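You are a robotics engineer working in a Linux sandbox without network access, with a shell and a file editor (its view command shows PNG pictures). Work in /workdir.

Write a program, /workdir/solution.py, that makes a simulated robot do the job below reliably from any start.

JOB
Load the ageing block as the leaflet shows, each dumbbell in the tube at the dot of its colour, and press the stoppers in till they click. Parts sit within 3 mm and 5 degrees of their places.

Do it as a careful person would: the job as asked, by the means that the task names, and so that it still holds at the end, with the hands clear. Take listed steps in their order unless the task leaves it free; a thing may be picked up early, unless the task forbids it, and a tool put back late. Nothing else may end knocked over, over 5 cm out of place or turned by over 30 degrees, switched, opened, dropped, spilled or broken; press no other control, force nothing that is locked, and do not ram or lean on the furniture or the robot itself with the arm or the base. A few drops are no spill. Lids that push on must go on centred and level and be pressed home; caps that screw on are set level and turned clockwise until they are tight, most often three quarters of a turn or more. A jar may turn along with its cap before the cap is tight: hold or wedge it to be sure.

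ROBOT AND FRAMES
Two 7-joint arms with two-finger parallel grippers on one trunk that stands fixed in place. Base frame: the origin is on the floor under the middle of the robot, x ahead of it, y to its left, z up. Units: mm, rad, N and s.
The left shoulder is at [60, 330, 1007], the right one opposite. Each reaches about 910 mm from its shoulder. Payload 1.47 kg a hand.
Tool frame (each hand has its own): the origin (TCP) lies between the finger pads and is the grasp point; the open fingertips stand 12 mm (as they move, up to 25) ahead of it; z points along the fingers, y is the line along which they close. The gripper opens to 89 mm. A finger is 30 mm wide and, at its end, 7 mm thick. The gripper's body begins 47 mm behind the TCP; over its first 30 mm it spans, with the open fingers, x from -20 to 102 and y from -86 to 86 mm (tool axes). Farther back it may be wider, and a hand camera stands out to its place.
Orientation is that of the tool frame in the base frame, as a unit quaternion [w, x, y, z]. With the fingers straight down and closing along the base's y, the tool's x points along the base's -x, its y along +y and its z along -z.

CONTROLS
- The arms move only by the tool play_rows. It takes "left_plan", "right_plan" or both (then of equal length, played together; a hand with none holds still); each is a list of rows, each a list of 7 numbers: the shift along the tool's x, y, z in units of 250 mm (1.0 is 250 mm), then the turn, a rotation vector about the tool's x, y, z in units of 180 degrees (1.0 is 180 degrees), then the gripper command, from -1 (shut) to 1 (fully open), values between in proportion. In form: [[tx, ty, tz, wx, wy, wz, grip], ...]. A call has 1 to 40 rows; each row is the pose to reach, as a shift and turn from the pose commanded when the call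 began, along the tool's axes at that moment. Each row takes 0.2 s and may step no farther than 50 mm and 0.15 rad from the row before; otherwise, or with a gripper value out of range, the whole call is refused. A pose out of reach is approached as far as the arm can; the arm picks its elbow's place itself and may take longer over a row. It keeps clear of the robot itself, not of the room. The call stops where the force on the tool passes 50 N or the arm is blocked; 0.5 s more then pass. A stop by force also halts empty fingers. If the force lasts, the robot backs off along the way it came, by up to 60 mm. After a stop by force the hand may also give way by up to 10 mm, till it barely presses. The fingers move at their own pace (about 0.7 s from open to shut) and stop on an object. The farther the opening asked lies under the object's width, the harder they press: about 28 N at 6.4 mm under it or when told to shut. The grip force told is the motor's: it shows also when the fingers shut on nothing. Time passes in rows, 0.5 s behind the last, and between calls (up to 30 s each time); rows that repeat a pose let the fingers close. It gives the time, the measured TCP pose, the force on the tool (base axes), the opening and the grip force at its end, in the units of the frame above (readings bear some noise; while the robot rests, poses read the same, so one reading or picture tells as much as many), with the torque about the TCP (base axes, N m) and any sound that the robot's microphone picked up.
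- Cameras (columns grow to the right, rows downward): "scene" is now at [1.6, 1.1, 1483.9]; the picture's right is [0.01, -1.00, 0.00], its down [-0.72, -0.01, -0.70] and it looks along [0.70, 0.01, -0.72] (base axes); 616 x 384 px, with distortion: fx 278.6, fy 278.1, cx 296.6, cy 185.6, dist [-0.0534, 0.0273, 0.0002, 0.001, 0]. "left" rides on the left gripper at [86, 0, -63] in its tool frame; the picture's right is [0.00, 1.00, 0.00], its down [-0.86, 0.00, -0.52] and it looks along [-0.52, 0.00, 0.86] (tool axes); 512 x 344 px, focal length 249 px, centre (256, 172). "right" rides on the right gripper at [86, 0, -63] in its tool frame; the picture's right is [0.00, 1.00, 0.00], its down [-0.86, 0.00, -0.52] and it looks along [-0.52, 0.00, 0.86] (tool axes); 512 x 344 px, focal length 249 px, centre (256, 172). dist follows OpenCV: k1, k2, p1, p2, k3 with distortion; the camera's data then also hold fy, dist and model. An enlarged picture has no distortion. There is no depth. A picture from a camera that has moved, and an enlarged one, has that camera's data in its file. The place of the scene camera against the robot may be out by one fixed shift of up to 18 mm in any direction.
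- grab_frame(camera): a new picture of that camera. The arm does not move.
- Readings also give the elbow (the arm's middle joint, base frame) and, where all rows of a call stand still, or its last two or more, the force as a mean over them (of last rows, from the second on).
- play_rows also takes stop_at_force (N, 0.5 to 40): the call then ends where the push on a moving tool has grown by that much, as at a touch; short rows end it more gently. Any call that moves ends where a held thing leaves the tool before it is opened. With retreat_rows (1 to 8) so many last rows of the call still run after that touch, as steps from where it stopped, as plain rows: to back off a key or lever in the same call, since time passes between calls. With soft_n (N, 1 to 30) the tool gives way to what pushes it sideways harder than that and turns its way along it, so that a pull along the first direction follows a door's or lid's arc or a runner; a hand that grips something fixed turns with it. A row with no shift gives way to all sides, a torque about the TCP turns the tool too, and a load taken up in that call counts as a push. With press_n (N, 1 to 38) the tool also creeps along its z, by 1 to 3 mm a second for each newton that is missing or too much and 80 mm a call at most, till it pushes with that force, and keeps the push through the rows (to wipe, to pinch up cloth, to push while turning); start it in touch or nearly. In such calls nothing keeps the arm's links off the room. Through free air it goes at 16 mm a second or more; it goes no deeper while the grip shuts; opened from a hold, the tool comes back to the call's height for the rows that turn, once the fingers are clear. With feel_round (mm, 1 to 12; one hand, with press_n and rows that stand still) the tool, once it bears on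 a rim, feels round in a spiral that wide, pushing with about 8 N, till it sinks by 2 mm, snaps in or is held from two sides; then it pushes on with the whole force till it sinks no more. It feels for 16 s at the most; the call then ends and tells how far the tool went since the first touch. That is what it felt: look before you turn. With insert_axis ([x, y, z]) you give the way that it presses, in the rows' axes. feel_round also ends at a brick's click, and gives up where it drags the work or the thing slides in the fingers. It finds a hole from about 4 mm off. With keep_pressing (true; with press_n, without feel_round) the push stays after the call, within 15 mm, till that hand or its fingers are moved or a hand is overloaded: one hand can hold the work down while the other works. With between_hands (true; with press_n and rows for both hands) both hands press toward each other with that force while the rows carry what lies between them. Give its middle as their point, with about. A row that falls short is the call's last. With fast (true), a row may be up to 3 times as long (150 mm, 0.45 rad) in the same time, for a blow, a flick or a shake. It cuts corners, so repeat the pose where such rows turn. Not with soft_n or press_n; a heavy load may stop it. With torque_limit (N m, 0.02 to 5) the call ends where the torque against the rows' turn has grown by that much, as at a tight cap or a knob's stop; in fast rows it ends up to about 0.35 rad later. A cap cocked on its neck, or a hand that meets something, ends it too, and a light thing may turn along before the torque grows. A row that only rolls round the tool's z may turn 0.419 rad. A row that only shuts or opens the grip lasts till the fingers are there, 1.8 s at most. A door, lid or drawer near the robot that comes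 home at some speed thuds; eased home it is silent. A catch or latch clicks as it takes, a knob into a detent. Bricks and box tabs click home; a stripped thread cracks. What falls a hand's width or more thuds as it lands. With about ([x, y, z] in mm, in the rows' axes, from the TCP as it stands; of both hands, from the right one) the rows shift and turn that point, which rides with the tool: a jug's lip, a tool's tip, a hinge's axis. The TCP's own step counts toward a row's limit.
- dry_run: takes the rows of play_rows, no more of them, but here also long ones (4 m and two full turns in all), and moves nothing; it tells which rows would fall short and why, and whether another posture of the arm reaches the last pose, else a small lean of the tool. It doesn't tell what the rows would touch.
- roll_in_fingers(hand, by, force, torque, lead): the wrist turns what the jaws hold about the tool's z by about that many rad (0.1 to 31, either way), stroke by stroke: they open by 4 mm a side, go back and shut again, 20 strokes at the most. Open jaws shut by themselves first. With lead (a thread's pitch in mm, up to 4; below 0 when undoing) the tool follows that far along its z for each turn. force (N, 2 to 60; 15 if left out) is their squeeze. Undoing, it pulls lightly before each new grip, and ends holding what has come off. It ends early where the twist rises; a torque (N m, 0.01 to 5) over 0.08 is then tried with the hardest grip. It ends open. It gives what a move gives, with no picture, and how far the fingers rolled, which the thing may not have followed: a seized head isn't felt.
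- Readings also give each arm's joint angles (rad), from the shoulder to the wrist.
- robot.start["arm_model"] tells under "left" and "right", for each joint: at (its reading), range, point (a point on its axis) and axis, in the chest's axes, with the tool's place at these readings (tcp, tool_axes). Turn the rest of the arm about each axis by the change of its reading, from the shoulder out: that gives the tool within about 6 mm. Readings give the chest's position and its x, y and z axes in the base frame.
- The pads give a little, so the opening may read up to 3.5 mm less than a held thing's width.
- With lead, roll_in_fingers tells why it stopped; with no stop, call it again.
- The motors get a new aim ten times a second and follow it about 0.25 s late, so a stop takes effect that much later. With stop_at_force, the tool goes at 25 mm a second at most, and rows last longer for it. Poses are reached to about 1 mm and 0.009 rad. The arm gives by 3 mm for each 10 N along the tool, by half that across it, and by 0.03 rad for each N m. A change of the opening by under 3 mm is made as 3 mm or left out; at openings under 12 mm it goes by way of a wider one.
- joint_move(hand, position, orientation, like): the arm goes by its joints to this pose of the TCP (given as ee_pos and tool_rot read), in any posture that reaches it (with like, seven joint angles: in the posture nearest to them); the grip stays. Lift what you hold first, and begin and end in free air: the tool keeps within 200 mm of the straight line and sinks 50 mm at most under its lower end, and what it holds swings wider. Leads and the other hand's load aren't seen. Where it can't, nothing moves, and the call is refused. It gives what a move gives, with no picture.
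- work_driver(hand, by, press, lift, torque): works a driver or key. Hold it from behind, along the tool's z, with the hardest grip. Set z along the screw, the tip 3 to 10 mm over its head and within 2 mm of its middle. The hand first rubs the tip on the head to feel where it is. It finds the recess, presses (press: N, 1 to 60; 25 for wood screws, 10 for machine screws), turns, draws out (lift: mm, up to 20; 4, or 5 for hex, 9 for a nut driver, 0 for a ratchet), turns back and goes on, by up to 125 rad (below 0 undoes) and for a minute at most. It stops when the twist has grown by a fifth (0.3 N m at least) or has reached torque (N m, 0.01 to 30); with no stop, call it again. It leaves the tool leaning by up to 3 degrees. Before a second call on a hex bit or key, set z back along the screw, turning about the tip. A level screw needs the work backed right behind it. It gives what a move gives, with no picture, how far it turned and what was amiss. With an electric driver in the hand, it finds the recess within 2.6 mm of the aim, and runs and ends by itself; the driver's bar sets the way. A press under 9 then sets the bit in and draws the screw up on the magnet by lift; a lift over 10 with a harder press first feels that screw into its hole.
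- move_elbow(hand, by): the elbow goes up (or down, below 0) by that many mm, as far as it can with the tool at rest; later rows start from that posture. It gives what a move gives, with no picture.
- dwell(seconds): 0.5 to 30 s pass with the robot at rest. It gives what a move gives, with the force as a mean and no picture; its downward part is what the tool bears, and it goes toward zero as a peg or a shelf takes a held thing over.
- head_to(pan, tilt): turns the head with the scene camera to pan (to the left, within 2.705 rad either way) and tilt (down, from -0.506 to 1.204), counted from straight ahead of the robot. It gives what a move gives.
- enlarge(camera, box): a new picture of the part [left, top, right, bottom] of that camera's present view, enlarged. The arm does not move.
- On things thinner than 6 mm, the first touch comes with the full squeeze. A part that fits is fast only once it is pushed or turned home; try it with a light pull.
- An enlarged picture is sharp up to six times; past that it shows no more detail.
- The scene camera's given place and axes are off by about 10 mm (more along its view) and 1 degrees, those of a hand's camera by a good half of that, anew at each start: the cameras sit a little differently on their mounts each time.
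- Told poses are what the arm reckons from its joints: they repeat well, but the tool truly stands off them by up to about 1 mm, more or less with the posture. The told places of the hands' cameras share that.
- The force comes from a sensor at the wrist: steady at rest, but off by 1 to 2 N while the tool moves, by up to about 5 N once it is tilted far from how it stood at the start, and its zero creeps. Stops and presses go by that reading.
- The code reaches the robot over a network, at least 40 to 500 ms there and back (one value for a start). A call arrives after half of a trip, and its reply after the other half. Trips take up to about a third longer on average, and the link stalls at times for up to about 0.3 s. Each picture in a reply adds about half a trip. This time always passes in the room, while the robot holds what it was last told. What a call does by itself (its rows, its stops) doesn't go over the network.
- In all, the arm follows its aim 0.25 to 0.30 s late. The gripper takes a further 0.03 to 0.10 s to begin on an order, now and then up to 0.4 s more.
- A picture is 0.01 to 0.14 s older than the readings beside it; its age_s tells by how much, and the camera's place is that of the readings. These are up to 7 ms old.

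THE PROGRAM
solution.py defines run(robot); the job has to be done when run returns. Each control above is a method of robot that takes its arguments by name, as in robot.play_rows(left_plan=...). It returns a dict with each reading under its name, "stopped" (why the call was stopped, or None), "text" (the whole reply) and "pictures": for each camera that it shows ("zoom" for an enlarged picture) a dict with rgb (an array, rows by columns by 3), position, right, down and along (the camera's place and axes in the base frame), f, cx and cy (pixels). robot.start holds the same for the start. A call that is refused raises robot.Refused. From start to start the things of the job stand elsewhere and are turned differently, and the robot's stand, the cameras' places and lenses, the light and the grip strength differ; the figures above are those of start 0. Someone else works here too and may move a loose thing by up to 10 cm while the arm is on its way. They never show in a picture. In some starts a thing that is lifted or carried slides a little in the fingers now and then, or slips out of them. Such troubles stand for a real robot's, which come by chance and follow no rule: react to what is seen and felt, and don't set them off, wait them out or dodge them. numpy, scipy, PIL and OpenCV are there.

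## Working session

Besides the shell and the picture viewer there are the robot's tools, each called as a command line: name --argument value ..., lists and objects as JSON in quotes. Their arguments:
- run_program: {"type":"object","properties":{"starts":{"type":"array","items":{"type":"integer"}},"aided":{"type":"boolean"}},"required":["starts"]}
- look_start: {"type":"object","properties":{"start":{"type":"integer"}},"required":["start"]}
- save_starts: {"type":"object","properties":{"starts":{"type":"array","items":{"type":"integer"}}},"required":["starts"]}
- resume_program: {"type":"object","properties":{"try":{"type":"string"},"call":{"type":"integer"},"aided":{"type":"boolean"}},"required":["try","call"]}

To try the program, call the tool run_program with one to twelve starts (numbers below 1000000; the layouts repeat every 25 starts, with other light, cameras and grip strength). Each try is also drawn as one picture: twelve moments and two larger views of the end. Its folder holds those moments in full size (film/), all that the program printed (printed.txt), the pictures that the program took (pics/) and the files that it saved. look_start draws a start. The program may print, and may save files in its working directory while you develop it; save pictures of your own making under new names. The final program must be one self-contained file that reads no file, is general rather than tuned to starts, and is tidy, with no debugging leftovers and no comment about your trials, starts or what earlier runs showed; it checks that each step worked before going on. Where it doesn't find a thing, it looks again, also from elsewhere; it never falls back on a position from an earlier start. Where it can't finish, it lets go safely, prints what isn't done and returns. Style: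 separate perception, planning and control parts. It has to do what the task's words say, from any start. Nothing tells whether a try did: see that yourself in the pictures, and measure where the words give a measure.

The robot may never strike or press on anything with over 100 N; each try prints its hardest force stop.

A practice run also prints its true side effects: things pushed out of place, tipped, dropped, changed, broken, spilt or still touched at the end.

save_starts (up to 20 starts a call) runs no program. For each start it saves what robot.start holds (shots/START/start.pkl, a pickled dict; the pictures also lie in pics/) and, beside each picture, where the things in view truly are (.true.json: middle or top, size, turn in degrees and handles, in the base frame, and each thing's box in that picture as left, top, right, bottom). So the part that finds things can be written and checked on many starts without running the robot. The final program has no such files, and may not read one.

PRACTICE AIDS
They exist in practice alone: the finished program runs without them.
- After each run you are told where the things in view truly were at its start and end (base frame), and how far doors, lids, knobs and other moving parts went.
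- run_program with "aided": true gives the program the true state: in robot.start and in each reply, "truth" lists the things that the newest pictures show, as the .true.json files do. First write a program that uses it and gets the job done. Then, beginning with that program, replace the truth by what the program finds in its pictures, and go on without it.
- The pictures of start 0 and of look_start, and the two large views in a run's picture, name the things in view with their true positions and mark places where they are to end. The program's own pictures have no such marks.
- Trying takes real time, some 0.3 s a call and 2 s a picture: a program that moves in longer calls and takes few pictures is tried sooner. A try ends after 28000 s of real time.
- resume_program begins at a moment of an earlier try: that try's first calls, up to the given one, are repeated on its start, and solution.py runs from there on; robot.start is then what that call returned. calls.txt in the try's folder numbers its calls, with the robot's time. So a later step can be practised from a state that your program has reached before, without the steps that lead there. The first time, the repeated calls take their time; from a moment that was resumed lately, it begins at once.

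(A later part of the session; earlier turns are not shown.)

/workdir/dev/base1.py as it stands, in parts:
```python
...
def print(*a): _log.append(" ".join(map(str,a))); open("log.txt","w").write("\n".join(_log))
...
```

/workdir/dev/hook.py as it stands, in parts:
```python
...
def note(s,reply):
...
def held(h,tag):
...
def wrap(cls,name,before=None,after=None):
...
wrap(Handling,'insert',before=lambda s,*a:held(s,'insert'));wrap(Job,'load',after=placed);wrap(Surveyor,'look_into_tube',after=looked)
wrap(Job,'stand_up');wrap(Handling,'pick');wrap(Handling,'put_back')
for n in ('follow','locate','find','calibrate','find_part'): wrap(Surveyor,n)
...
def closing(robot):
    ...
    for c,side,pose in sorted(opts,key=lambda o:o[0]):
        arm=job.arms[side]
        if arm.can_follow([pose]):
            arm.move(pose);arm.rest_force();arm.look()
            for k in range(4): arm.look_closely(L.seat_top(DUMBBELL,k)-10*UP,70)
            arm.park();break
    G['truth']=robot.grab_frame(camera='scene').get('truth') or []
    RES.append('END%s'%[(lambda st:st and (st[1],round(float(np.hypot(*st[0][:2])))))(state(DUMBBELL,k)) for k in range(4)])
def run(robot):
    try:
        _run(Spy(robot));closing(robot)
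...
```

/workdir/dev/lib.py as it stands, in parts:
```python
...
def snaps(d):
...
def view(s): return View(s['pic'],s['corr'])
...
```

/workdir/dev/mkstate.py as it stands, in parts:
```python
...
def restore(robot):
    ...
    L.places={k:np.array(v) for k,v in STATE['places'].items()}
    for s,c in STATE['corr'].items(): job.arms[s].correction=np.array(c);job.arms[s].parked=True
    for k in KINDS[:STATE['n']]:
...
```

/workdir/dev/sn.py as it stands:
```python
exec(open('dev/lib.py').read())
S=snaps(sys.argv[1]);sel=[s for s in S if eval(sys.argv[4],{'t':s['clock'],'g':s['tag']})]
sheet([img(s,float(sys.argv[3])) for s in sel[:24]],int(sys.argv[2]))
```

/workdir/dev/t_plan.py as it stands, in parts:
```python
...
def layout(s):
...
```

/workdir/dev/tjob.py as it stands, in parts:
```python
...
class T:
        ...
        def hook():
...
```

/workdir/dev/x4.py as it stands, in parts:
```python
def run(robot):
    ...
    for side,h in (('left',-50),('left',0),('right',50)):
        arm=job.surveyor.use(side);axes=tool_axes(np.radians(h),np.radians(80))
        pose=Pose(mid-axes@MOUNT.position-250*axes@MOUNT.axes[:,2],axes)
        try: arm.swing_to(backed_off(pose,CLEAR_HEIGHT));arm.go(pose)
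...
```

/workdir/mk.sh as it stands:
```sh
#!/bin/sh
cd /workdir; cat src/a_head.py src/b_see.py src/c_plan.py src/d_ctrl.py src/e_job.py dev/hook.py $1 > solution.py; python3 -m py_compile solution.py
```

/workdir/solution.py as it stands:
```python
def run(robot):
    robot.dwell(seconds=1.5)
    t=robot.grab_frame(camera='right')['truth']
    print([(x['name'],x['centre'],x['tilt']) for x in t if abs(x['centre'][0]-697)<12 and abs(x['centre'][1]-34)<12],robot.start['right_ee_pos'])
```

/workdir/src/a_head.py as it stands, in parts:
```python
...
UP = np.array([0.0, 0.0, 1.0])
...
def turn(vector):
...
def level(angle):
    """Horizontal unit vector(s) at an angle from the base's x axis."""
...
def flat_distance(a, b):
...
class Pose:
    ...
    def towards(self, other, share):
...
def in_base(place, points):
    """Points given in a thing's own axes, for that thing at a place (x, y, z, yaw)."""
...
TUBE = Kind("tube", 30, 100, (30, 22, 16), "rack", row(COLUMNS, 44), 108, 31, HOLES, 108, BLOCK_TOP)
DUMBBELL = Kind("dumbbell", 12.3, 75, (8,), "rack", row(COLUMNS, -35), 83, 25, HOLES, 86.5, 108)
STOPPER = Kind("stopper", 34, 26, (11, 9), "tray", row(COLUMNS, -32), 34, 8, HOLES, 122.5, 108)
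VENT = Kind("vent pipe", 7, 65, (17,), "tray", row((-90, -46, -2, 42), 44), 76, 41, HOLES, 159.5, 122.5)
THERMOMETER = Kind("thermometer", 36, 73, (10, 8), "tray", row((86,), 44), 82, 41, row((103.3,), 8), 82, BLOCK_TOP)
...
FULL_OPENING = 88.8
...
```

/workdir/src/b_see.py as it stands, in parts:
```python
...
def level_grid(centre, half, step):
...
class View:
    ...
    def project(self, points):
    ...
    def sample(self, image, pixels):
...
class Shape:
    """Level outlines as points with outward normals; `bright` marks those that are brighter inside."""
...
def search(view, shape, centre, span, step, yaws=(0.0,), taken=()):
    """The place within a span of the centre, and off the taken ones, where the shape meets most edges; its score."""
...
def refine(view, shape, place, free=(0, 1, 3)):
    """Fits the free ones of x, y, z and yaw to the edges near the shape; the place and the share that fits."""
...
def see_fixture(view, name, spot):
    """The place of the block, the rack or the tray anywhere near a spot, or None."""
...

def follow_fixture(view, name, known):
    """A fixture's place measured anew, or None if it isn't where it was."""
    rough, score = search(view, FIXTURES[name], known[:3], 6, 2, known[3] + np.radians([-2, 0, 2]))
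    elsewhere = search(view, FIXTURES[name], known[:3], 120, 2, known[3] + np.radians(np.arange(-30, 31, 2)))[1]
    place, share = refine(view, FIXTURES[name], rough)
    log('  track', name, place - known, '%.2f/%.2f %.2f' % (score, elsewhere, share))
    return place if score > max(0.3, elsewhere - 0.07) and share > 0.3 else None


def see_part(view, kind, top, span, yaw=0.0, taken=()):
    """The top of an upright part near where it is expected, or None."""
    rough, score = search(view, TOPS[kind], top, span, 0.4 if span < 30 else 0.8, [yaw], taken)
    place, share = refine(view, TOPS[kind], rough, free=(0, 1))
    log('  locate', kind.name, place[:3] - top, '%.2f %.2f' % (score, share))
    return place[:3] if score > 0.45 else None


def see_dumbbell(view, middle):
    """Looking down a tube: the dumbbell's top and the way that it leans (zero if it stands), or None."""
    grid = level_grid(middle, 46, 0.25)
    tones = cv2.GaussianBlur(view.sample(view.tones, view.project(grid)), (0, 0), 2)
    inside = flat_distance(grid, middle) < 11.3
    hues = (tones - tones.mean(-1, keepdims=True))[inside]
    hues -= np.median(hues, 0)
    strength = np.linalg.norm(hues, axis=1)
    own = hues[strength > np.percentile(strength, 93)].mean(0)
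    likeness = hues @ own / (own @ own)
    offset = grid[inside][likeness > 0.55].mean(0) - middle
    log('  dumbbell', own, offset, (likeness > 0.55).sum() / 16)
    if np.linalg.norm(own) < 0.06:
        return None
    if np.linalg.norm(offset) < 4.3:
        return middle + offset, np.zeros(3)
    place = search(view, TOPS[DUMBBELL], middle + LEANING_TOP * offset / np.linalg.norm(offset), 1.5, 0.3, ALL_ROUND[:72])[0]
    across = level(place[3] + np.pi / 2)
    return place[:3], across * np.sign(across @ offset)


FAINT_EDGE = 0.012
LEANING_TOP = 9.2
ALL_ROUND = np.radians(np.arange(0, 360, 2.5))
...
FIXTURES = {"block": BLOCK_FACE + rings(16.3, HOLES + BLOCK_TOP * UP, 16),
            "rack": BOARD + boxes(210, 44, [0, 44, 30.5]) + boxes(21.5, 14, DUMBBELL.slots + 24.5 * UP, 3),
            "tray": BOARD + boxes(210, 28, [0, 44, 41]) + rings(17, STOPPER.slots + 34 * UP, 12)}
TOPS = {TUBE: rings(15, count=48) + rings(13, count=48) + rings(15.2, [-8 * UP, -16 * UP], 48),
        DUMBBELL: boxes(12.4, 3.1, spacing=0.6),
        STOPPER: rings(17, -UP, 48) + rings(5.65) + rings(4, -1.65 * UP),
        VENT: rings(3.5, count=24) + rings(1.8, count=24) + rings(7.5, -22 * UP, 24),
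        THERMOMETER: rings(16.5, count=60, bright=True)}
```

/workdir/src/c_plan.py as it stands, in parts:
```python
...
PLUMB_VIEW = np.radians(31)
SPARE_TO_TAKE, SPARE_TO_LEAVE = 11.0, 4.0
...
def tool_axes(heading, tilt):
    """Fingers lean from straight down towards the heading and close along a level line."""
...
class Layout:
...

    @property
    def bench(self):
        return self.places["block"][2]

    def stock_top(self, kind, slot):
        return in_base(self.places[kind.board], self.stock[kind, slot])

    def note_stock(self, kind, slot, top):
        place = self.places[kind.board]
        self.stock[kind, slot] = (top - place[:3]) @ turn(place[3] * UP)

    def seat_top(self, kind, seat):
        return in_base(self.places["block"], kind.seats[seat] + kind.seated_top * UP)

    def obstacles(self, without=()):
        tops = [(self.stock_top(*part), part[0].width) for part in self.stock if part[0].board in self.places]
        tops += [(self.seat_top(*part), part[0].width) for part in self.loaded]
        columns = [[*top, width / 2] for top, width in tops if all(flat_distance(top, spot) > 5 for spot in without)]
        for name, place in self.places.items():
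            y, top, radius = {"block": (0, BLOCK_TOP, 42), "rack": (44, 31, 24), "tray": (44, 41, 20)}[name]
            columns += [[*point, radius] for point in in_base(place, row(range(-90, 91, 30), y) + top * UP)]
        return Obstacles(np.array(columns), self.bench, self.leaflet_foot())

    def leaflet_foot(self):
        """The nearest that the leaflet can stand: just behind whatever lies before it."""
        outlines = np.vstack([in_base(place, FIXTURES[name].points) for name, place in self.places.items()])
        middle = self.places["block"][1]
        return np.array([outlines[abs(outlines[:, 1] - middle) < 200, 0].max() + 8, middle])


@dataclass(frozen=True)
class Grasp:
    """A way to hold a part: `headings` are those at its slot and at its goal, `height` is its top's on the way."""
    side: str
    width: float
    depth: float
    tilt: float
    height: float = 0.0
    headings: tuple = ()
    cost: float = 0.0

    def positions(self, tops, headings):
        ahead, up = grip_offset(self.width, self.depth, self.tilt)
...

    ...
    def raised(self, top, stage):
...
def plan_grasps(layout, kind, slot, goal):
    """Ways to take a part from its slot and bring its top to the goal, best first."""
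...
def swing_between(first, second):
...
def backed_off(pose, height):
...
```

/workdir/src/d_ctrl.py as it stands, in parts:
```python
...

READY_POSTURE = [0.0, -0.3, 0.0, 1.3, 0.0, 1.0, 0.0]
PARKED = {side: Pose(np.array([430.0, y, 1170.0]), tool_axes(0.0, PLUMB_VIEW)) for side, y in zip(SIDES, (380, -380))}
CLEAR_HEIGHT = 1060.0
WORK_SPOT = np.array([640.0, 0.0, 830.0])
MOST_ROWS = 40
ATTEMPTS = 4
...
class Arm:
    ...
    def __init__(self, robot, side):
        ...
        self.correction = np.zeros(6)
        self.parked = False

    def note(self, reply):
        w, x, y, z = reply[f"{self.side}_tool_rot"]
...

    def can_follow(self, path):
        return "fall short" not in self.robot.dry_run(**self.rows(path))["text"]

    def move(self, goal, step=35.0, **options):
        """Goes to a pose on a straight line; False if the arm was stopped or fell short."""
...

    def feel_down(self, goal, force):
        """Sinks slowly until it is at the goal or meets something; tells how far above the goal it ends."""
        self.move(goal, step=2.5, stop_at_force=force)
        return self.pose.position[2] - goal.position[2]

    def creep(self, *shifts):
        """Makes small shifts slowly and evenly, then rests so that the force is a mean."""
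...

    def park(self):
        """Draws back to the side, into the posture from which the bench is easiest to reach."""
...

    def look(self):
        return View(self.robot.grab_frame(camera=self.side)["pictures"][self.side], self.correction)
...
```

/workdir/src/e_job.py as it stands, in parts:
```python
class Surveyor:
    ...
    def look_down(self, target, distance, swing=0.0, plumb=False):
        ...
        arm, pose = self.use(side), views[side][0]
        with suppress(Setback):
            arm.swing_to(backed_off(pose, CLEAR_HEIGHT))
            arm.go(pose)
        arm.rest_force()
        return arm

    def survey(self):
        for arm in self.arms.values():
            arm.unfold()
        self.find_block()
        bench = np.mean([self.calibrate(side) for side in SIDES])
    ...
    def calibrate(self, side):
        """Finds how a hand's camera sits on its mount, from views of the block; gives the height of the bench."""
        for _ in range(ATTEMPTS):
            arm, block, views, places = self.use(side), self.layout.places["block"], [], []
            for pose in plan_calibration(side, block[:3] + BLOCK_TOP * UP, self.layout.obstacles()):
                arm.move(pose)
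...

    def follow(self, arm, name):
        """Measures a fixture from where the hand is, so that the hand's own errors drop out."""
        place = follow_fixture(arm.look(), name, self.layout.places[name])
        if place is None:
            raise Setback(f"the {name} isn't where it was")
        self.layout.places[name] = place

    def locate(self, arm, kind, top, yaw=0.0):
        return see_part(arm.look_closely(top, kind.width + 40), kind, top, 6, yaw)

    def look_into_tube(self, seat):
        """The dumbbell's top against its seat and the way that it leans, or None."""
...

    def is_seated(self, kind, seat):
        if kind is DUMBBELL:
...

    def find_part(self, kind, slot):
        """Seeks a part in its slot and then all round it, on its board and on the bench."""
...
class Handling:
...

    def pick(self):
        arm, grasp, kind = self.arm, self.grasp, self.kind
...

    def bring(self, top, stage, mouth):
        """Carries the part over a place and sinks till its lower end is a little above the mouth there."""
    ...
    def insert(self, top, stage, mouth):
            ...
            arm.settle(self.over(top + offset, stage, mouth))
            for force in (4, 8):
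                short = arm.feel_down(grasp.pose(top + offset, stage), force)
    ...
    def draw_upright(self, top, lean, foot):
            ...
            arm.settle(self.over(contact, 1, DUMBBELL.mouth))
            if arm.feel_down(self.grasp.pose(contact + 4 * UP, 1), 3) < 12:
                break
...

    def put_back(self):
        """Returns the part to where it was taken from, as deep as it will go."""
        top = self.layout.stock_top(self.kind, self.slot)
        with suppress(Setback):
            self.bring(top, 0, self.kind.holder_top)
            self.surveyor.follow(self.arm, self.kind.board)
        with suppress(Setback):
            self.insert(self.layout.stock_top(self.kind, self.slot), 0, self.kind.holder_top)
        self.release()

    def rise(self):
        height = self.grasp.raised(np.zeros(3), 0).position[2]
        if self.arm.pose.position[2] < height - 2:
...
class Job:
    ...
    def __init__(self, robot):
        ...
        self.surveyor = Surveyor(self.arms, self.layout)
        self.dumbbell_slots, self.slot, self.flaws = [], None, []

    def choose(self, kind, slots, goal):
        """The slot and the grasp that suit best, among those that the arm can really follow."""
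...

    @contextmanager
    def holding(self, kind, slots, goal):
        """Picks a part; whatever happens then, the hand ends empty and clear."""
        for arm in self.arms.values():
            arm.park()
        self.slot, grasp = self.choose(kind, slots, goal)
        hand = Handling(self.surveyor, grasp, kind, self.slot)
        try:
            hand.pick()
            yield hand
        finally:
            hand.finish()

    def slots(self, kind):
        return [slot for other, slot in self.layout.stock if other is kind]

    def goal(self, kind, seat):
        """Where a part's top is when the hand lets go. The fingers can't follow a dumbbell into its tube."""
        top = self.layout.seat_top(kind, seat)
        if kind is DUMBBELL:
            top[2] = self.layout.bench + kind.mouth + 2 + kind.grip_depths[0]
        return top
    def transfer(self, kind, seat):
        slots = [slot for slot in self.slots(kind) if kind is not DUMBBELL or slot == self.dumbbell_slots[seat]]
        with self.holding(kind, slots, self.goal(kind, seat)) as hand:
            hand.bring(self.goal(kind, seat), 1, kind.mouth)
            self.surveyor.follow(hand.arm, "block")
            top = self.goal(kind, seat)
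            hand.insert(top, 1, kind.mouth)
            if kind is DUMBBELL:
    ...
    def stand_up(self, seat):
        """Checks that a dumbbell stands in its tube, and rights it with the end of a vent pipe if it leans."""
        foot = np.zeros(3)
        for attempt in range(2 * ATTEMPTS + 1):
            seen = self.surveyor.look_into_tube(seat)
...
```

```bash
cd /workdir; python3 - <<'E'
import re
p='src/b_see.py';s=open(p).read()
old=s[s.index("def follow_fixture"):s.index("FAINT_EDGE = 0.012")]
new='''def follow_fixture(view, name, known):
    """A fixture's place measured anew, or None if it isn't where it was. The hand may hide most of it."""
    rough, score = search(view, FIXTURES[name], known[:3], 6, 2, known[3] + np.radians([-2, 0, 2]))
    elsewhere = search(view, FIXTURES[name], known[:3], 120, 2, known[3] + np.radians(np.arange(-30, 31, 2)))[1]
    place, share = refine(view, FIXTURES[name], rough)
    log('  track', name, place - known, '%.2f/%.2f %.2f' % (score, elsewhere, share))
    if score < max(0.14, elsewhere - 0.07) or share < 0.14:
        return None
    return place if name == "block" or score > 0.5 else known


def see_part(view, kind, top, span, yaw=0.0, taken=()):
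    """The top of an upright part near where it is expected, or None."""
    rough, score = search(view, TOPS[kind], top, span, 0.4 if span < 30 else 0.8, [yaw], taken)
    place, share = refine(view, TOPS[kind], rough, free=(0, 1))
    log('  locate', kind.name, place[:3] - top, '%.2f %.2f' % (score, share))
    return place[:3] if score > (0.42 if kind is TUBE else 0.62) and share > 0.3 else None


def see_dumbbell(view, middle):
    """Looking down a tube: the dumbbell's top and the way that it leans (zero if it stands), or None."""
    grid = level_grid(middle, 46, 0.25)
    tones = cv2.GaussianBlur(view.sample(view.tones, view.project(grid)), (0, 0), 2)
    inside = flat_distance(grid, middle) < 11.3
    hues = (tones - tones.mean(-1, keepdims=True))[inside]
    hues -= np.median(hues, 0)
    strength = np.linalg.norm(hues, axis=1)
    own = hues[strength > np.percentile(strength, 93)].mean(0)
    patch = grid[inside][hues @ own > 0.55 * own @ own] - middle
    offset = patch.mean(0)
    leans = np.linalg.norm(offset) > 4.3
    rough = offset * (LEANING_TOP / np.linalg.norm(offset) if leans else 1)
    place, score = search(view, TOPS[DUMBBELL], middle + rough, 1.5, 0.3, ALL_ROUND[:72])
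    log('  dumbbell', own, offset, len(patch) / 16, '%.2f' % score, place[:3] - middle)
    if np.linalg.norm(own) < 0.08 or score < 0.5:
        return None
    across = level(place[3] + np.pi / 2)
    return place[:3], across * np.sign(across @ offset) * leans


'''
open(p,'w').write(s.replace(old,new))
E
cat > /tmp/d.py <<'E'
exec(open('dev/lib.py').read())
R=[]
def log(*a): R.append(a)
T=[];F=[]
for d in sorted(glob.glob('runs/02[05]*')):
    S=snaps(d)
    for s in S:
        if s['tag'].endswith('look_into_tube'):
            v=view(s);seats=in_base(s['places']['block'],HOLES+86.5*UP);m=seats[flat_distance(seats,v.position).argmin()]
            r=see_dumbbell(v,m);a=R[-1]
            t=[t for t in s['truth'] if t['name']=='small dumbbell' and np.linalg.norm(np.array(t['centre'])-m+37.5*UP)<12]
            (T if t else F).append((float(a[4]),round(float(np.linalg.norm(a[1])),2),t[0]['tilt'] if t else -1,round(float(np.linalg.norm(a[2])),1),round(float(np.linalg.norm(a[5])),1),round(a[3]),round(float(flat_distance(v.position,m))),d[-2:]))
print(sorted(T)[:12]);print(sorted(F)[-6:]);print(sorted(set(t[2:6] for t in T),key=lambda t:t[1])[-45:]);print(max(t[6] for t in T))
E
python3 /tmp/d.py
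```

```text
[(0.66, 0.32, 6, 5.4, 7.7, 78, 4, '53'), (0.7, 0.32, 6, 5.4, 7.7, 79, 4, '53'), (0.83, 0.63, 6, 6.3, 8.9, 82, 5, '61'), (0.84, 0.2, 6, 5.8, 7.7, 68, 2, '58'), (0.85, 0.63, 6, 6.3, 8.8, 83, 5, '61'), (0.87, 0.22, 6, 6.3, 8.2, 71, 5, '50'), (0.88, 0.2, 6, 5.8, 7.7, 70, 1, '58'), (0.88, 0.23, 6, 6.3, 8.3, 73, 3, '50'), (0.88, 0.62, 6, 6.4, 8.8, 81, 7, '61'), (0.88, 0.63, 6, 6.3, 8.8, 83, 5, '61'), (0.89, 0.63, 6, 6.4, 8.8, 82, 6, '61'), (0.89, 0.64, 6, 6.2, 8.8, 85, 5, '61')]
[(0.53, 0.09, -1, 9.1, 10.7, 37, 1, '58'), (0.54, 0.09, -1, 7.7, 10.5, 68, 4, '54'), (0.54, 0.09, -1, 8.1, 10.7, 60, 4, '54'), (0.54, 0.1, -1, 7.5, 10.4, 71, 4, '54'), (0.54, 0.1, -1, 7.8, 10.7, 62, 4, '54'), (0.55, 0.09, -1, 7.7, 10.7, 66, 4, '54')]
[(2, 2.2, 3.1, 56), (2, 2.3, 3.1, 53), (0, 2.3, 2.3, 36), (2, 2.3, 3.2, 53), (0, 2.4, 2.1, 39), (2, 2.4, 3.2, 55), (0, 2.4, 2.4, 38), (2, 2.5, 2.5, 39), (0, 2.5, 2.5, 36), (0, 2.5, 2.5, 38), (0, 2.6, 2.3, 39), (0, 2.8, 2.8, 36), (0, 3.0, 3.0, 39), (0, 3.1, 3.1, 39), (0, 3.4, 3.8, 50), (0, 3.4, 4.0, 52), (6, 5.4, 7.7, 79), (6, 5.4, 7.7, 78), (6, 5.5, 8.4, 92), (6, 5.6, 9.0, 102), (6, 5.8, 7.7, 68), (6, 5.8, 7.7, 70), (6, 5.9, 7.9, 77), (6, 6.0, 7.9, 75), (7, 6.0, 9.3, 95), (6, 6.2, 8.8, 85), (8, 6.2, 9.7, 92), (6, 6.3, 8.5, 82), (6, 6.3, 8.3, 73), (6, 6.3, 8.8, 83), (6, 6.3, 9.0, 84), (6, 6.3, 8.9, 82), (8, 6.3, 9.9, 88), (6, 6.3, 8.2, 71), (6, 6.3, 8.9, 84), (6, 6.4, 8.8, 82), (6, 6.4, 9.0, 82), (6, 6.4, 8.8, 81), (6, 6.5, 8.8, 81), (7, 6.6, 9.4, 84), (7, 6.6, 9.4, 85), (6, 6.8, 9.1, 78), (7, 6.9, 9.2, 78), (6, 6.9, 9.1, 77), (7, 6.9, 9.2, 76)]
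8
```

```bash
cd /workdir; python3 - <<'E'
def sub(p,old,new,n=1):
    s=open(p).read();assert s.count(old)>=1,(p,old);open(p,'w').write(s.replace(old,new) if n==0 else s.replace(old,new,n))
def between(p,a,b,new):
    s=open(p).read();i=s.index(a);j=s.index(b,i) if b else len(s);open(p,'w').write(s[:i]+new+s[j:])
B,C,D,E='src/b_see.py','src/c_plan.py','src/d_ctrl.py','src/e_job.py'
sub(B,"if np.linalg.norm(own) < 0.08 or score < 0.5:","if score + 2 * np.linalg.norm(own) < 1:")
sub(B,"    leans = np.linalg.norm(offset) > 4.3\n","    leans = np.linalg.norm(offset) > 4.2\n")
sub(B,"    return place[:3], across * np.sign(across @ offset) * leans\n",'''    return (place[:3], across * np.sign(across @ offset)) if leans else (middle + offset, np.zeros(3))


def see_foot(view, foot, heading):
    """The lower end of a dumbbell that hangs by its edges, or None if its face isn't in sight."""
    ahead = (view.position - foot) @ level(heading)
    yaw = heading + (ahead < 0) * np.pi
    rough, score = search(view, DUMBBELL_FOOT, foot, 4, 0.25, [yaw])
    place, share = refine(view, DUMBBELL_FOOT, rough, free=(0, 1))
    log('  foot', place[:3] - foot, '%.0f %.2f %.2f' % (ahead, score, share))
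    return place[:3] if abs(ahead) > 15 and score > 0.6 and share > 0.6 else None
''')
sub(B,"TOPS = {TUBE",'''DUMBBELL_FOOT = Shape(np.array([[1.5, y, 0] for y in range(-5, 6)]
                               + [[1.5, y, z] for y in (-6.2, 6.2) for z in range(2, 10)]),
                      np.repeat([[1.0, 0, 0], [0, -1, 0], [0, 1, 0]], [11, 8, 8], axis=0), np.full(27, False))
TOPS = {TUBE''')
sub(C,"    def positions(self, tops, headings):",'''    @property
    def style(self):
        return self.side, self.width, self.tilt

    def positions(self, tops, headings):''')
between(D,"READY_POSTURE =","CLEAR_HEIGHT =",'''OUTWARD = {"left": 1, "right": -1}
PARKED = {side: Pose(np.array([430.0, 380 * sign, 1170]), tool_axes(0.0, PLUMB_VIEW)) for side, sign in OUTWARD.items()}
READY = {side: Pose(np.array([620.0, 450 * sign, 1090]), tool_axes(0.2 * sign, 0.7)) for side, sign in OUTWARD.items()}
EASY_POSTURE = [-0.2, 0.0, 0.0, 2.2, 0.0, 0.4, 0.0]
''')
sub(D,"        self.parked = False\n\n    def note","        self.rests_at = None\n\n    def note")
sub(D,"        self.parked = False\n","        self.rests_at = None\n")
between(D,"    def can_follow","    def move(",'''    def can_follow(self, *poses):
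        count = MOST_ROWS // len(poses)
        path = [first.towards(second, (k + 1) / count)
                for first, second in zip((self.pose, *poses), poses) for k in range(count)]
        return "fall short" not in self.robot.dry_run(**self.rows(path))["text"]

''')
between(D,"    def feel_down","    def creep",'''    def feel_down(self, goal, force, step=0.8):
        """Sinks slowly until it is at the goal or meets something; tells how far above the goal it ends."""
        self.move(goal, step=step, stop_at_force=force)
        return self.pose.position[2] - goal.position[2]

''')
between(D,"    def park(self)","    def look(self)",'''    def travel(self, pose):
        """Goes to a pose over the top of everything; False if it didn't get there."""
        with suppress(Setback):
            self.go(backed_off(self.pose, CLEAR_HEIGHT))
        with suppress(Setback):
            self.grip = FULL_OPENING
            self.swing_to(backed_off(pose, CLEAR_HEIGHT))
            return pose.position[2] >= CLEAR_HEIGHT or self.move(pose)
        return False

    def unwind(self, pose):
        """Goes to a pose in free air by the joints, into the posture from which the bench is easiest to reach."""
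        x, y, z, w = Rotation.from_matrix(pose.axes).as_quat().tolist()
        with suppress(self.robot.Refused):
            self.note(self.robot.joint_move(hand=self.side, position=pose.position.tolist(), orientation=[w, x, y, z],
                                            like=EASY_POSTURE))

    def park(self):
        """Draws back out of the other arm's way."""
        pose = PARKED[self.side]
        if self.rests_at is not pose and not self.travel(pose):
            self.unwind(pose)
        self.rests_at = pose

    def get_ready(self):
        pose = READY[self.side]
        if self.rests_at is not pose:
            self.travel(pose)
            self.unwind(pose)
        self.rests_at = pose

''')
sub(E,'''                arm.park()
        return self.arms[side]
''','''                arm.park()
        if self.arms[side].rests_at is PARKED[side]:
            self.arms[side].get_ready()
        return self.arms[side]
''')
sub(E,'''        with suppress(Setback):
            arm.swing_to(backed_off(pose, CLEAR_HEIGHT))
            arm.go(pose)
        arm.rest_force()
''','''        if not arm.travel(pose):
            arm.get_ready()
            arm.travel(pose)
        arm.rest_force()
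''')
sub(E,"            arm.unfold()\n","            arm.unwind(PARKED[arm.side])\n            arm.park()\n")
between(E,"    def follow(self, arm, name):","    def locate(",'''    def follow(self, arm, name):
        """Measures a fixture from where the hand is, so that the hand's own errors drop out."""
        view, known = arm.look(), self.layout.places[name]
        place = follow_fixture(view, name, known)
        if place is None:
            moved = see_fixture(view, name, known[:3])
            self.layout.places[name] = known if moved is None else moved
            raise Setback(f"the {name} isn't where it was")
        self.layout.places[name] = place

''')
between(E,"    def is_seated(","    def find_part(",'''    def off_centre(self, kind, name, spot):
        """From straight above: how far a part's top is off a spot on a fixture, or None if it isn't there."""
        arm = self.look_down(in_base(self.layout.places[name], spot), 170, plumb=True)
        self.follow(arm, name)
        top = in_base(self.layout.places[name], spot)
        seen = self.locate(arm, kind, top)
        return None if seen is None else seen - top

    def off_seat(self, kind, seat):
        return self.off_centre(kind, "block", kind.seats[seat] + kind.seated_top * UP)

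    def is_seated(self, kind, seat):
        return (self.look_into_tube(seat) if kind is DUMBBELL else self.off_seat(kind, seat)) is not None

    def mouth_offset(self, kind, seat):
        """Tubes have play in the block, so the mouth that takes a stopper or a pipe is off the seat's middle."""
        offset = self.off_seat({STOPPER: TUBE, VENT: STOPPER}[kind], seat) if kind in (STOPPER, VENT) else None
        log('  mouth', offset)
        return np.zeros(3) if offset is None else offset

    def slant(self, kind):
        """Where a part's lower end is against its top. The thermometer leans in its slot, and stays so when held."""
        offset = self.off_centre(kind, kind.board, kind.slots[0] + kind.stock_top * UP) if kind is THERMOMETER else None
        log('  slant', offset)
        return np.zeros(3) if offset is None else -1.6 * offset / max(np.linalg.norm(offset) / 2, 1)

''')
between(E,"    def pick(self):","    def bring(",'''    @property
    def source(self):
        return self.layout.stock_top(self.kind, self.slot)

    def visit_board(self):
        self.arm.swing_to(backed_off(self.grasp.raised(self.source, 0), CLEAR_HEIGHT))
        self.surveyor.follow(self.arm, self.kind.board)

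    def approach(self, goal):
        """Goes over the part; False if the arm couldn't take it from there to the goal."""
        arm, grasp = self.arm, self.grasp
        arm.get_ready()
        start, end = grasp.raised(self.source, 0), grasp.raised(goal, 1)
        entry = backed_off(start, CLEAR_HEIGHT)
        route = [grasp.pose(self.source, 0), start, swing_between(start, end), end, grasp.pose(goal, 1), end]
        if not arm.can_follow(swing_between(arm.pose, entry), entry, start, *route):
            log('  dry run failed')
            return False
        self.visit_board()
        arm.grip = grasp.width + SPARE_TO_TAKE
        arm.go(grasp.raised(self.source, 0), grasp.pose(self.source + (grasp.depth + 22) * UP, 0))
        return arm.can_follow(*route)

    def pick(self):
        arm, grasp, kind = self.arm, self.grasp, self.kind
        top = self.surveyor.locate(arm, kind, self.source, self.layout.places[kind.board][3])
        if top is None:
            raise Setback("it isn't where it was")
        self.layout.note_stock(kind, self.slot, top)
        arm.settle(grasp.pose(top + (grasp.depth + 4) * UP, 0))
        if arm.feel_down(grasp.pose(top, 0), 5, step=2.5) > 2.5:
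            raise Setback("the fingers met something")
        arm.settle(grasp.pose(top, 0))
        arm.set_grip(grasp.width - 4 if kind is STOPPER else max(grasp.width - 7, 0))
        self.check_hold()
        arm.go(grasp.pose(np.r_[top[:2], self.layout.bench + kind.holder_top + kind.length + grasp.depth], 0), step=4)
        arm.go(grasp.raised(top, 0), step=20)
        self.check_hold()

    def foot_offset(self, slant):
        """Where the held part's lower end is against where it would be if the part hung straight."""
        arm, grasp = self.arm, self.grasp
        if self.kind is DUMBBELL and grasp.width == DUMBBELL.width:
            foot = arm.pose.position - grasp.positions(DUMBBELL.length * UP, arm.pose.heading)
            seen = see_foot(arm.look_closely(foot, 30), foot, arm.pose.heading)
            if seen is not None:
                return seen - foot
        return turn((grasp.headings[1] - grasp.headings[0]) * UP) @ slant

''')
sub(E,"            for force in (4, 8):","            for force in (3, 5):")
sub(E,"            if arm.feel_down(self.grasp.pose(contact + 4 * UP, 1), 3) < 12:","            if arm.feel_down(self.grasp.pose(contact + 4 * UP, 1), 3, step=2.5) < 12:")
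between(E,"    def put_back(self):","    def rise(",'''    def put_back(self):
        """Returns the part to where it was taken from, as deep as it will go."""
        with suppress(Setback):
            self.arm.swing_to(self.grasp.raised(self.source, 0), step=30)
            self.visit_board()
        with suppress(Setback):
            self.bring(self.source, 0, self.kind.holder_top)
        with suppress(Setback):
            self.insert(self.source, 0, self.kind.holder_top)
        self.release()

''')
between(E,"    def choose(self","    def slots(",'''    @contextmanager
    def holding(self, kind, slots, goal):
        """Picks a part, in a new way if one has failed before; whatever happens then, the hand ends empty and clear."""
        options = [(grasp, slot) for slot in slots for grasp in plan_grasps(self.layout, kind, slot, goal)]
        for _ in range(min(len(options), 20)):
            options.sort(key=lambda option: option[0].cost + 15 * self.tried.count(option[0].style))
            grasp, self.slot = options.pop(0)
            self.tried.append(grasp.style)
            log(kind.name, self.slot, f"{grasp.side} t{np.degrees(grasp.tilt):.0f} h{np.degrees(grasp.headings[0]):.0f}>{np.degrees(grasp.headings[1]):.0f} c{grasp.cost:.0f} w{grasp.width} z{grasp.height:.0f}")
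            hand = Handling(self.surveyor, grasp, kind, self.slot)
            try:
                if hand.approach(goal):
                    hand.pick()
                    yield hand
                    return
            finally:
                hand.finish()
        self.slot = None
        raise Setback("no way to reach it")

''')
sub(E,"self.dumbbell_slots, self.slot, self.flaws = [], None, []","self.dumbbell_slots, self.slot, self.tried, self.flaws = [], None, [], []")
sub(E,'''        with self.holding(kind, slots, self.goal(kind, seat)) as hand:
            hand.bring(self.goal(kind, seat), 1, kind.mouth)
            self.surveyor.follow(hand.arm, "block")
            top = self.goal(kind, seat)
''','''        aside, slant = self.surveyor.mouth_offset(kind, seat), self.surveyor.slant(kind)
        with self.holding(kind, slots, self.goal(kind, seat)) as hand:
            hand.bring(self.goal(kind, seat) + aside, 1, kind.mouth)
            self.surveyor.follow(hand.arm, "block")
            top = self.goal(kind, seat) + aside - hand.foot_offset(slant)
''')
sub(E,'''        foot = np.zeros(3)
        for attempt''','''        foot, self.tried = np.zeros(3), []
        for attempt''')
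sub(E,'''        for _ in range(ATTEMPTS):
            self.slot = None
''','''        if kind is STOPPER:
            with suppress(Setback):
                self.stand_up(seat)
        self.tried = []
        for _ in range(ATTEMPTS):
            self.slot = None
''')
H='dev/hook.py'
sub(H,"if arm.can_follow([pose]):\n            arm.move(pose)","arm.get_ready()\n        if arm.can_follow(pose):\n            arm.move(pose)")
sub(H,"        arm=job.arms[side]\n","        arm=job.surveyor.use(side)\n")
sub(H,"wrap(Job,'stand_up');","wrap(Job,'stand_up');wrap(Handling,'approach',after=lambda s,r,*a:r or RES.append('dry'));wrap(Handling,'foot_offset');")
sub('dev/mkstate.py',";job.arms[s].parked=True","")
E
sed -i 's/^        return self.pose.position\[2\] - goal.position\[2\]$/&/' src/d_ctrl.py; ./mk.sh; grep -n "parked\|unfold" solution.py
```

```text
(no output)
```

```bash
cd /workdir; python3 - <<'E'
p='src/d_ctrl.py';s=open(p).read()
s=s.replace('''        with suppress(Setback):
            self.go(backed_off(self.pose, CLEAR_HEIGHT))
        with suppress(Setback):
            self.grip = FULL_OPENING
''','''        if self.pose.position[2] < CLEAR_HEIGHT - 2:
            self.move(backed_off(self.pose, CLEAR_HEIGHT))
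        self.grip = FULL_OPENING
        with suppress(Setback):
''')
open(p,'w').write(s)
E
./mk.sh; python3 -m pyflakes solution.py 2>/dev/null | head
```

```text
(no output)
```

run_program --starts '[54,61,50,56]' --aided true

```text
start 54: the program ran to its end; ended at 2149 s after 1446 calls; force stops 0; side effects: none; picture: runs/031_start54/film.png
truly, at the start (base frame, mm): ageing block middle [664.0, -54.0, 855.0], turned -58.0 degrees; ageing tube middle [744.0, 328.0, 888.0], turned -108.0 degrees; small dumbbell middle [635.0, 251.0, 875.0], turned -108.0 degrees; vent pipe middle [645.0, -255.0, 873.0], turned -75.0 degrees; ageing tube middle [727.0, 277.0, 888.0], turned -108.0 degrees; vent pipe middle [657.0, -298.0, 873.0], turned -75.0 degrees; ageing tube middle [710.0, 226.0, 888.0], turned -108.0 degrees; small dumbbell middle [618.0, 199.0, 875.0], turned -108.0 degrees; ageing tube middle [692.0, 175.0, 888.0], turned -108.0 degrees; small dumbbell middle [652.0, 302.0, 875.0], turned -108.0 degrees; dial thermometer middle [690.0, -426.0, 875.0], turned -75.0 degrees; stopper middle [574.0, -283.0, 851.0], turned -75.0 degrees; stopper middle [588.0, -335.0, 851.0], turned -75.0 degrees; stopper middle [602.0, -387.0, 851.0], turned -75.0 degrees; stopper middle [615.0, -440.0, 851.0], turned -75.0 degrees; guide bar middle [604.0, 635.0, 851.0], turned -90.0 degrees
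truly, at the end (base frame, mm): ageing block middle [664.0, -54.0, 855.0], turned -58.0 degrees; ageing tube middle [619.0, 33.0, 888.0], turned -133.0 degrees; small dumbbell middle [619.0, 34.0, 879.0], turned -58.0 degrees; vent pipe middle [698.0, -94.0, 956.0], turned -55.0 degrees; ageing tube middle [645.0, -9.0, 888.0], turned -123.0 degrees; small dumbbell middle [646.0, -8.0, 879.0], turned -58.0 degrees; vent pipe middle [672.0, -51.0, 956.0], turned -57.0 degrees; ageing tube middle [672.0, -51.0, 888.0], turned -123.0 degrees; small dumbbell middle [673.0, -50.0, 879.0], turned -58.0 degrees; vent pipe middle [645.0, -9.0, 956.0], turned -53.0 degrees; ageing tube middle [698.0, -94.0, 888.0], turned -118.0 degrees; small dumbbell middle [698.0, -94.0, 879.0], turned -63.0 degrees; dial thermometer middle [726.0, -137.0, 875.0], turned -5.0 degrees; stopper middle [672.0, -51.0, 939.0], turned -66.0 degrees; stopper middle [645.0, -9.0, 939.0], turned -80.0 degrees; stopper middle [619.0, 33.0, 939.0], turned -15.0 degrees
truly, parts that move: third island drawer slides from 0 (shut) to 360 (open) mm: 0 at the start, 0 to 0 on the way, 0 at the end
Not done: dumbbell 4: it isn't seen in its tube
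dry dry SB(dumbbell 3 the arm fell short) slid(dumb0/4) L12 L13 L15 L15 L15 ?15 U1 L6 U1 U0 ?15 LEANS3 U0 U0 U0 END[(0, 2), (0, 2), (0, 3), (15, 1)] t=2149

start 61: the program ran to its end; ended at 2376 s after 1254 calls; force stops 0; side effects: none; picture: runs/031_start61/film.png
truly, at the start (base frame, mm): ageing block middle [666.0, 151.0, 855.0], turned -161.0 degrees; ageing tube middle [739.0, 478.0, 888.0], turned -90.0 degrees; vent pipe middle [732.0, -134.0, 873.0], turned -97.0 degrees; ageing tube middle [739.0, 424.0, 888.0], turned -90.0 degrees; small dumbbell middle [660.0, 477.0, 875.0], turned -90.0 degrees; vent pipe middle [727.0, -178.0, 873.0], turned -97.0 degrees; ageing tube middle [740.0, 370.0, 888.0], turned -90.0 degrees; small dumbbell middle [661.0, 315.0, 875.0], turned -90.0 degrees; vent pipe middle [721.0, -222.0, 873.0], turned -97.0 degrees; ageing tube middle [740.0, 316.0, 888.0], turned -90.0 degrees; dial thermometer middle [709.0, -310.0, 875.0], turned -97.0 degrees; stopper middle [656.0, -133.0, 851.0], turned -97.0 degrees; stopper middle [649.0, -187.0, 851.0], turned -97.0 degrees; stopper middle [642.0, -240.0, 851.0], turned -97.0 degrees; stopper middle [635.0, -294.0, 851.0], turned -97.0 degrees
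truly, at the end (base frame, mm): ageing block middle [666.0, 151.0, 855.0], turned -161.0 degrees; ageing tube middle [619.0, 127.0, 888.0], turned -105.0 degrees; small dumbbell middle [760.0, 178.0, 879.0], turned -158.0 degrees; vent pipe middle [714.0, 160.0, 956.0], turned -69.0 degrees; ageing tube middle [666.0, 142.0, 888.0], turned -95.0 degrees; small dumbbell middle [714.0, 159.0, 879.0], turned -161.0 degrees; vent pipe middle [666.0, 142.0, 956.0], turned -80.0 degrees; ageing tube middle [714.0, 159.0, 888.0], turned -94.0 degrees; small dumbbell middle [667.0, 142.0, 879.0], turned -161.0 degrees; vent pipe middle [619.0, 126.0, 956.0], turned -76.0 degrees; ageing tube middle [761.0, 176.0, 888.0], turned -100.0 degrees; small dumbbell middle [619.0, 127.0, 879.0], turned -162.0 degrees; vent pipe middle [716.0, -263.0, 873.0], turned -98.0 degrees; dial thermometer middle [571.0, 110.0, 875.0], turned -72.0 degrees; stopper middle [714.0, 159.0, 939.0], turned -73.0 degrees; stopper middle [761.0, 176.0, 939.0], turned -67.0 degrees
truly, parts that move: third island drawer slides from 0 (shut) to 360 (open) mm: 0 at the start, 0 to 0 on the way, 0 at the end
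Not done: vent pipe 1 isn't loaded
SB(dumbbell 0 stopped in row 4 (left hand):) U0 U0 L7 U0 U0 U0 U0 U0 U0 SB(vent pipe 0 the block isn't where it was) SB(vent pipe 0 the block isn't where it was) SB(vent pipe 0 the block isn't where it was) SB(vent pipe 0 the block isn't where it was) END[(0, 1), (0, 1), (0, 2), (0, 1)] t=2375

start 50: the program ran to its end; ended at 1690 s after 1084 calls; force stops 0; side effects: none; picture: runs/031_start50/film.png
truly, at the start (base frame, mm): ageing block middle [656.0, 165.0, 855.0], turned -18.0 degrees; ageing tube middle [717.0, 454.0, 888.0], turned -95.0 degrees; small dumbbell middle [629.0, 354.0, 875.0], turned -95.0 degrees; ageing tube middle [713.0, 401.0, 888.0], turned -95.0 degrees; small dumbbell middle [639.0, 461.0, 875.0], turned -95.0 degrees; ageing tube middle [708.0, 347.0, 888.0], turned -95.0 degrees; small dumbbell middle [625.0, 300.0, 875.0], turned -95.0 degrees; vent pipe middle [676.0, -127.0, 873.0], turned -78.0 degrees; ageing tube middle [703.0, 293.0, 888.0], turned -95.0 degrees; small dumbbell middle [634.0, 407.0, 875.0], turned -95.0 degrees; vent pipe middle [685.0, -170.0, 873.0], turned -78.0 degrees; dial thermometer middle [695.0, -214.0, 875.0], turned -78.0 degrees; stopper middle [585.0, -66.0, 851.0], turned -78.0 degrees; stopper middle [596.0, -119.0, 851.0], turned -78.0 degrees; stopper middle [608.0, -172.0, 851.0], turned -78.0 degrees; stopper middle [619.0, -225.0, 851.0], turned -78.0 degrees
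truly, at the end (base frame, mm): ageing block middle [656.0, 165.0, 855.0], turned -18.0 degrees; ageing tube middle [566.0, 203.0, 888.0], turned -111.0 degrees; small dumbbell middle [564.0, 203.0, 879.0], turned -18.0 degrees; vent pipe middle [708.0, 156.0, 956.0], turned -49.0 degrees; ageing tube middle [613.0, 188.0, 888.0], turned -100.0 degrees; small dumbbell middle [612.0, 189.0, 879.0], turned -18.0 degrees; vent pipe middle [661.0, 173.0, 956.0], turned -68.0 degrees; ageing tube middle [661.0, 172.0, 888.0], turned -100.0 degrees; small dumbbell middle [660.0, 173.0, 879.0], turned -18.0 degrees; vent pipe middle [613.0, 188.0, 956.0], turned -64.0 degrees; ageing tube middle [709.0, 157.0, 888.0], turned -109.0 degrees; small dumbbell middle [710.0, 152.0, 880.0], turned -13.0 degrees; vent pipe middle [565.0, 204.0, 956.0], turned -110.0 degrees; dial thermometer middle [756.0, 142.0, 875.0], turned -23.0 degrees; stopper middle [566.0, 203.0, 939.0], turned -73.0 degrees; stopper middle [661.0, 172.0, 939.0], turned -64.0 degrees
The block is loaded.
L7 slid(vent-4/1) U0 U2 U0 U0 U0 U0 U0 SB(stopper 1 it isn't where it was) U0 slid(ther-4/4) SB(thermometer 0 the block isn't where it w) END[(0, 2), (0, 2), (0, 2), (7, 7)] t=1690

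start 56: the program ran to its end; ended at 1678 s after 1125 calls; force stops 0; side effects: none; picture: runs/031_start56/film.png
truly, at the start (base frame, mm): ageing block middle [650.0, 25.0, 855.0], turned -160.0 degrees; ageing tube middle [679.0, 422.0, 888.0], turned -86.0 degrees; small dumbbell middle [607.0, 308.0, 875.0], turned -86.0 degrees; vent pipe middle [717.0, -154.0, 873.0], turned -110.0 degrees; ageing tube middle [682.0, 368.0, 888.0], turned -86.0 degrees; small dumbbell middle [600.0, 416.0, 875.0], turned -86.0 degrees; vent pipe middle [702.0, -195.0, 873.0], turned -110.0 degrees; ageing tube middle [686.0, 314.0, 888.0], turned -86.0 degrees; small dumbbell middle [611.0, 255.0, 875.0], turned -86.0 degrees; vent pipe middle [687.0, -237.0, 873.0], turned -110.0 degrees; ageing tube middle [690.0, 260.0, 888.0], turned -86.0 degrees; small dumbbell middle [604.0, 362.0, 875.0], turned -86.0 degrees; vent pipe middle [672.0, -278.0, 873.0], turned -110.0 degrees; dial thermometer middle [657.0, -320.0, 875.0], turned -110.0 degrees; stopper middle [643.0, -136.0, 851.0], turned -110.0 degrees; stopper middle [624.0, -187.0, 851.0], turned -110.0 degrees
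truly, at the end (base frame, mm): ageing block middle [650.0, 25.0, 855.0], turned -160.0 degrees; ageing tube middle [697.0, 34.0, 888.0], turned -96.0 degrees; small dumbbell middle [747.0, 50.0, 879.0], turned -156.0 degrees; vent pipe middle [744.0, 51.0, 956.0], turned -110.0 degrees; ageing tube middle [745.0, 51.0, 888.0], turned -105.0 degrees; small dumbbell middle [699.0, 35.0, 879.0], turned -160.0 degrees; vent pipe middle [697.0, 35.0, 956.0], turned -101.0 degrees; ageing tube middle [651.0, 17.0, 888.0], turned -97.0 degrees; small dumbbell middle [653.0, 17.0, 879.0], turned -164.0 degrees; vent pipe middle [651.0, 17.0, 956.0], turned -93.0 degrees; ageing tube middle [604.0, 0.0, 888.0], turned -84.0 degrees; small dumbbell middle [606.0, 0.0, 879.0], turned -160.0 degrees; vent pipe middle [604.0, 1.0, 956.0], turned -107.0 degrees; dial thermometer middle [556.0, -17.0, 874.0], turned -87.0 degrees; stopper middle [745.0, 51.0, 939.0], turned -105.0 degrees; stopper middle [697.0, 34.0, 939.0], turned -100.0 degrees
The block is loaded.
L5 U0 U0 L5 U0 L6 U0 U0 U0 U0 U0 END[(0, 4), (0, 3), (0, 4), (0, 4)] t=1678
```

```bash
cd /workdir; for r in 56 54 61 50; do echo == $r; grep -E "cal |  foot|looked" runs/031_start$r/log.txt | grep -A1 -E "foot|cal " | grep -v "^--" | sed 's/array//g; s/  */ /g' | cut -c1-130 | awk '!/looked/ || !s[$3]++'; done; python3 dev/sn.py runs/031_start56 4 .75 "'foot' in g"
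```

```text
== 56
 47.2 cal left 9 [-7.03 3.19 1.75] [ 1.61 -6.61 -5.06] [648.85 24.96 829.47 3.49] 0.07
 84.2 cal right 9 [-4.49 0.34 7.98] [-0.76 1.99 3.79] [648.17 24.51 831.67 3.49] 0.10
 383.0 foot [-1.72 -1.02 0. ] 18 1.11 0.78
 420.1 looked 0 (([ 4.46, -6.65, 0. ]), ([ 0.38, -0.92, -0. ])) TRUE (([ 4.13, -3.89, -0.57]), 5, 3)
 550.9 foot [-1.69 -1.11 0. ] 37 0.85 0.74
 585.1 looked 1 (([1.36, 0.89, 0. ]), ([0., 0., 0.])) TRUE (([ 1.98, -0.01, -0.57]), 0, 0)
 617.8 foot [-2.88 -1. 0. ] 38 1.01 0.78
 651.8 looked 2 (([ 4.85, -6.63, 0. ]), ([ 0.3 , -0.95, -0. ])) TRUE (([ 4.37, -3.73, -0.57]), 5, -3)
 785.9 foot [-2.28 -1.04 0. ] 37 1.03 0.70
 829.0 looked 3 (([-1.25, 7.91, 0. ]), ([-0.34, 0.94, 0. ])) TRUE (([ 1.66, 4.65, -0.57]), 6, 0)
== 54
 50.4 cal left 9 [ 2.76 -7.39 -10.06] [ 9.81 3.34 14.87] [663.11 -54.25 830.29 5.27] 0.09
 85.7 cal right 9 [ -0.67 2.15 -11.2 ] [-0.11 8.22 -5.6 ] [662.54 -53.71 830.74 5.27] 0.08
 564.8 looked 3 None TRUE None
 615.2 foot [ 1.31 -0.1 0. ] -30 0.66 0.67
1174.8 foot [-1.09 -2.88 0. ] 6 0.64 0.70
1220.6 looked 2 (([-0.87, 0.56, 0. ]), ([0., 0., 0.])) TRUE (([0.49, 1.31, 0.49]), 1, 0)
1256.7 foot [-1.23 -0.34 0. ] 49 1.21 1.00
1301.5 looked 1 (([7.7 , 5.04, 0. ]), ([ 0.87, 0.5 , -0. ])) TRUE (([ 5.09, 2.81, -0.51]), 6, 0)
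1427.9 foot [-0.08 -0.82 0. ] 48 1.13 0.96
1465.7 looked 0 (([0.26, 0.29, 0. ]), ([0., 0., 0.])) TRUE (([ 1.12, 0.88, -0.51]), 0, 0)
== 61
 63.2 cal left 9 [-1.53 6.19 -8.97] [-3.34 3.29 7.97] [667.54 150.72 829.98 3.48] 0.09
 113.5 cal right 9 [ 0.33 -0.28 3.22] [-2.77 5.85 8.02] [665.85 151.93 830.42 3.48] 0.10
 515.6 looked 0 None TRUE None
 563.2 foot [ 3.37 -1.12 0. ] -5 0.64 0.59
 655.0 foot [0.63 0.78 0. ] 36 1.12 1.00
 701.0 looked 1 (([-0.08, -0.63, 0. ]), ([0., 0., 0.])) TRUE (([-1.35, -0.97, -0.2 ]), 0, 0)
 742.8 foot [0.74 0.6 0. ] 35 1.19 1.00
 788.9 looked 2 (([-2.35, 7.91, 0. ]), ([-0.34, 0.94, 0. ])) TRUE (([-2.97, 4.54, -0.2 ]), 7, 0)
 960.3 foot [0.96 1.06 0. ] 35 1.09 1.00
1003.5 looked 3 (([-0.81, -0.34, 0. ]), ([0., 0., 0.])) TRUE (([-2.94, 0.38, 0.8 ]), 0, 0)
== 50
 51.1 cal left 9 [-2.54 -1.56 -8.62] [ 7.54 -0.45 -2.2 ] [655.37 165.74 829.05 5.97] 0.10
 93.2 cal right 9 [4.55 5.88 6.16] [-14.05 0.52 -4.69] [653.83 166.18 832.04 5.97] 0.09
 403.0 foot [0.18 1.36 0. ] -47 1.23 0.96
 441.1 looked 3 (([3.41, 7.98, 0. ]), ([ 0.3 , 0.95, -0. ])) TRUE (([ 2.37, 3.23, -0.55]), 7, 0)
 571.6 foot [0.43 0.89 0. ] 43 1.21 1.00
 611.4 looked 2 (([0.1, 2.6, 0. ]), ([0., 0., 0.])) TRUE (([0.94, 1.01, 0.45]), 2, 0)
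 642.4 foot [-0.18 0.41 0. ] 43 0.97 0.96
 682.3 looked 1 (([-1.06, 1.3 , 0. ]), ([0., 0., 0.])) TRUE (([-0.02, 0.81, -0.55]), 0, 0)
 715.8 foot [-0.44 1.13 0. ] 43 1.15 1.00
 754.1 looked 0 (([-1.28, 0.24, 0. ]), ([0., 0., 0.])) TRUE (([-0.23, -0.56, -0.55]), 0, 0)
```

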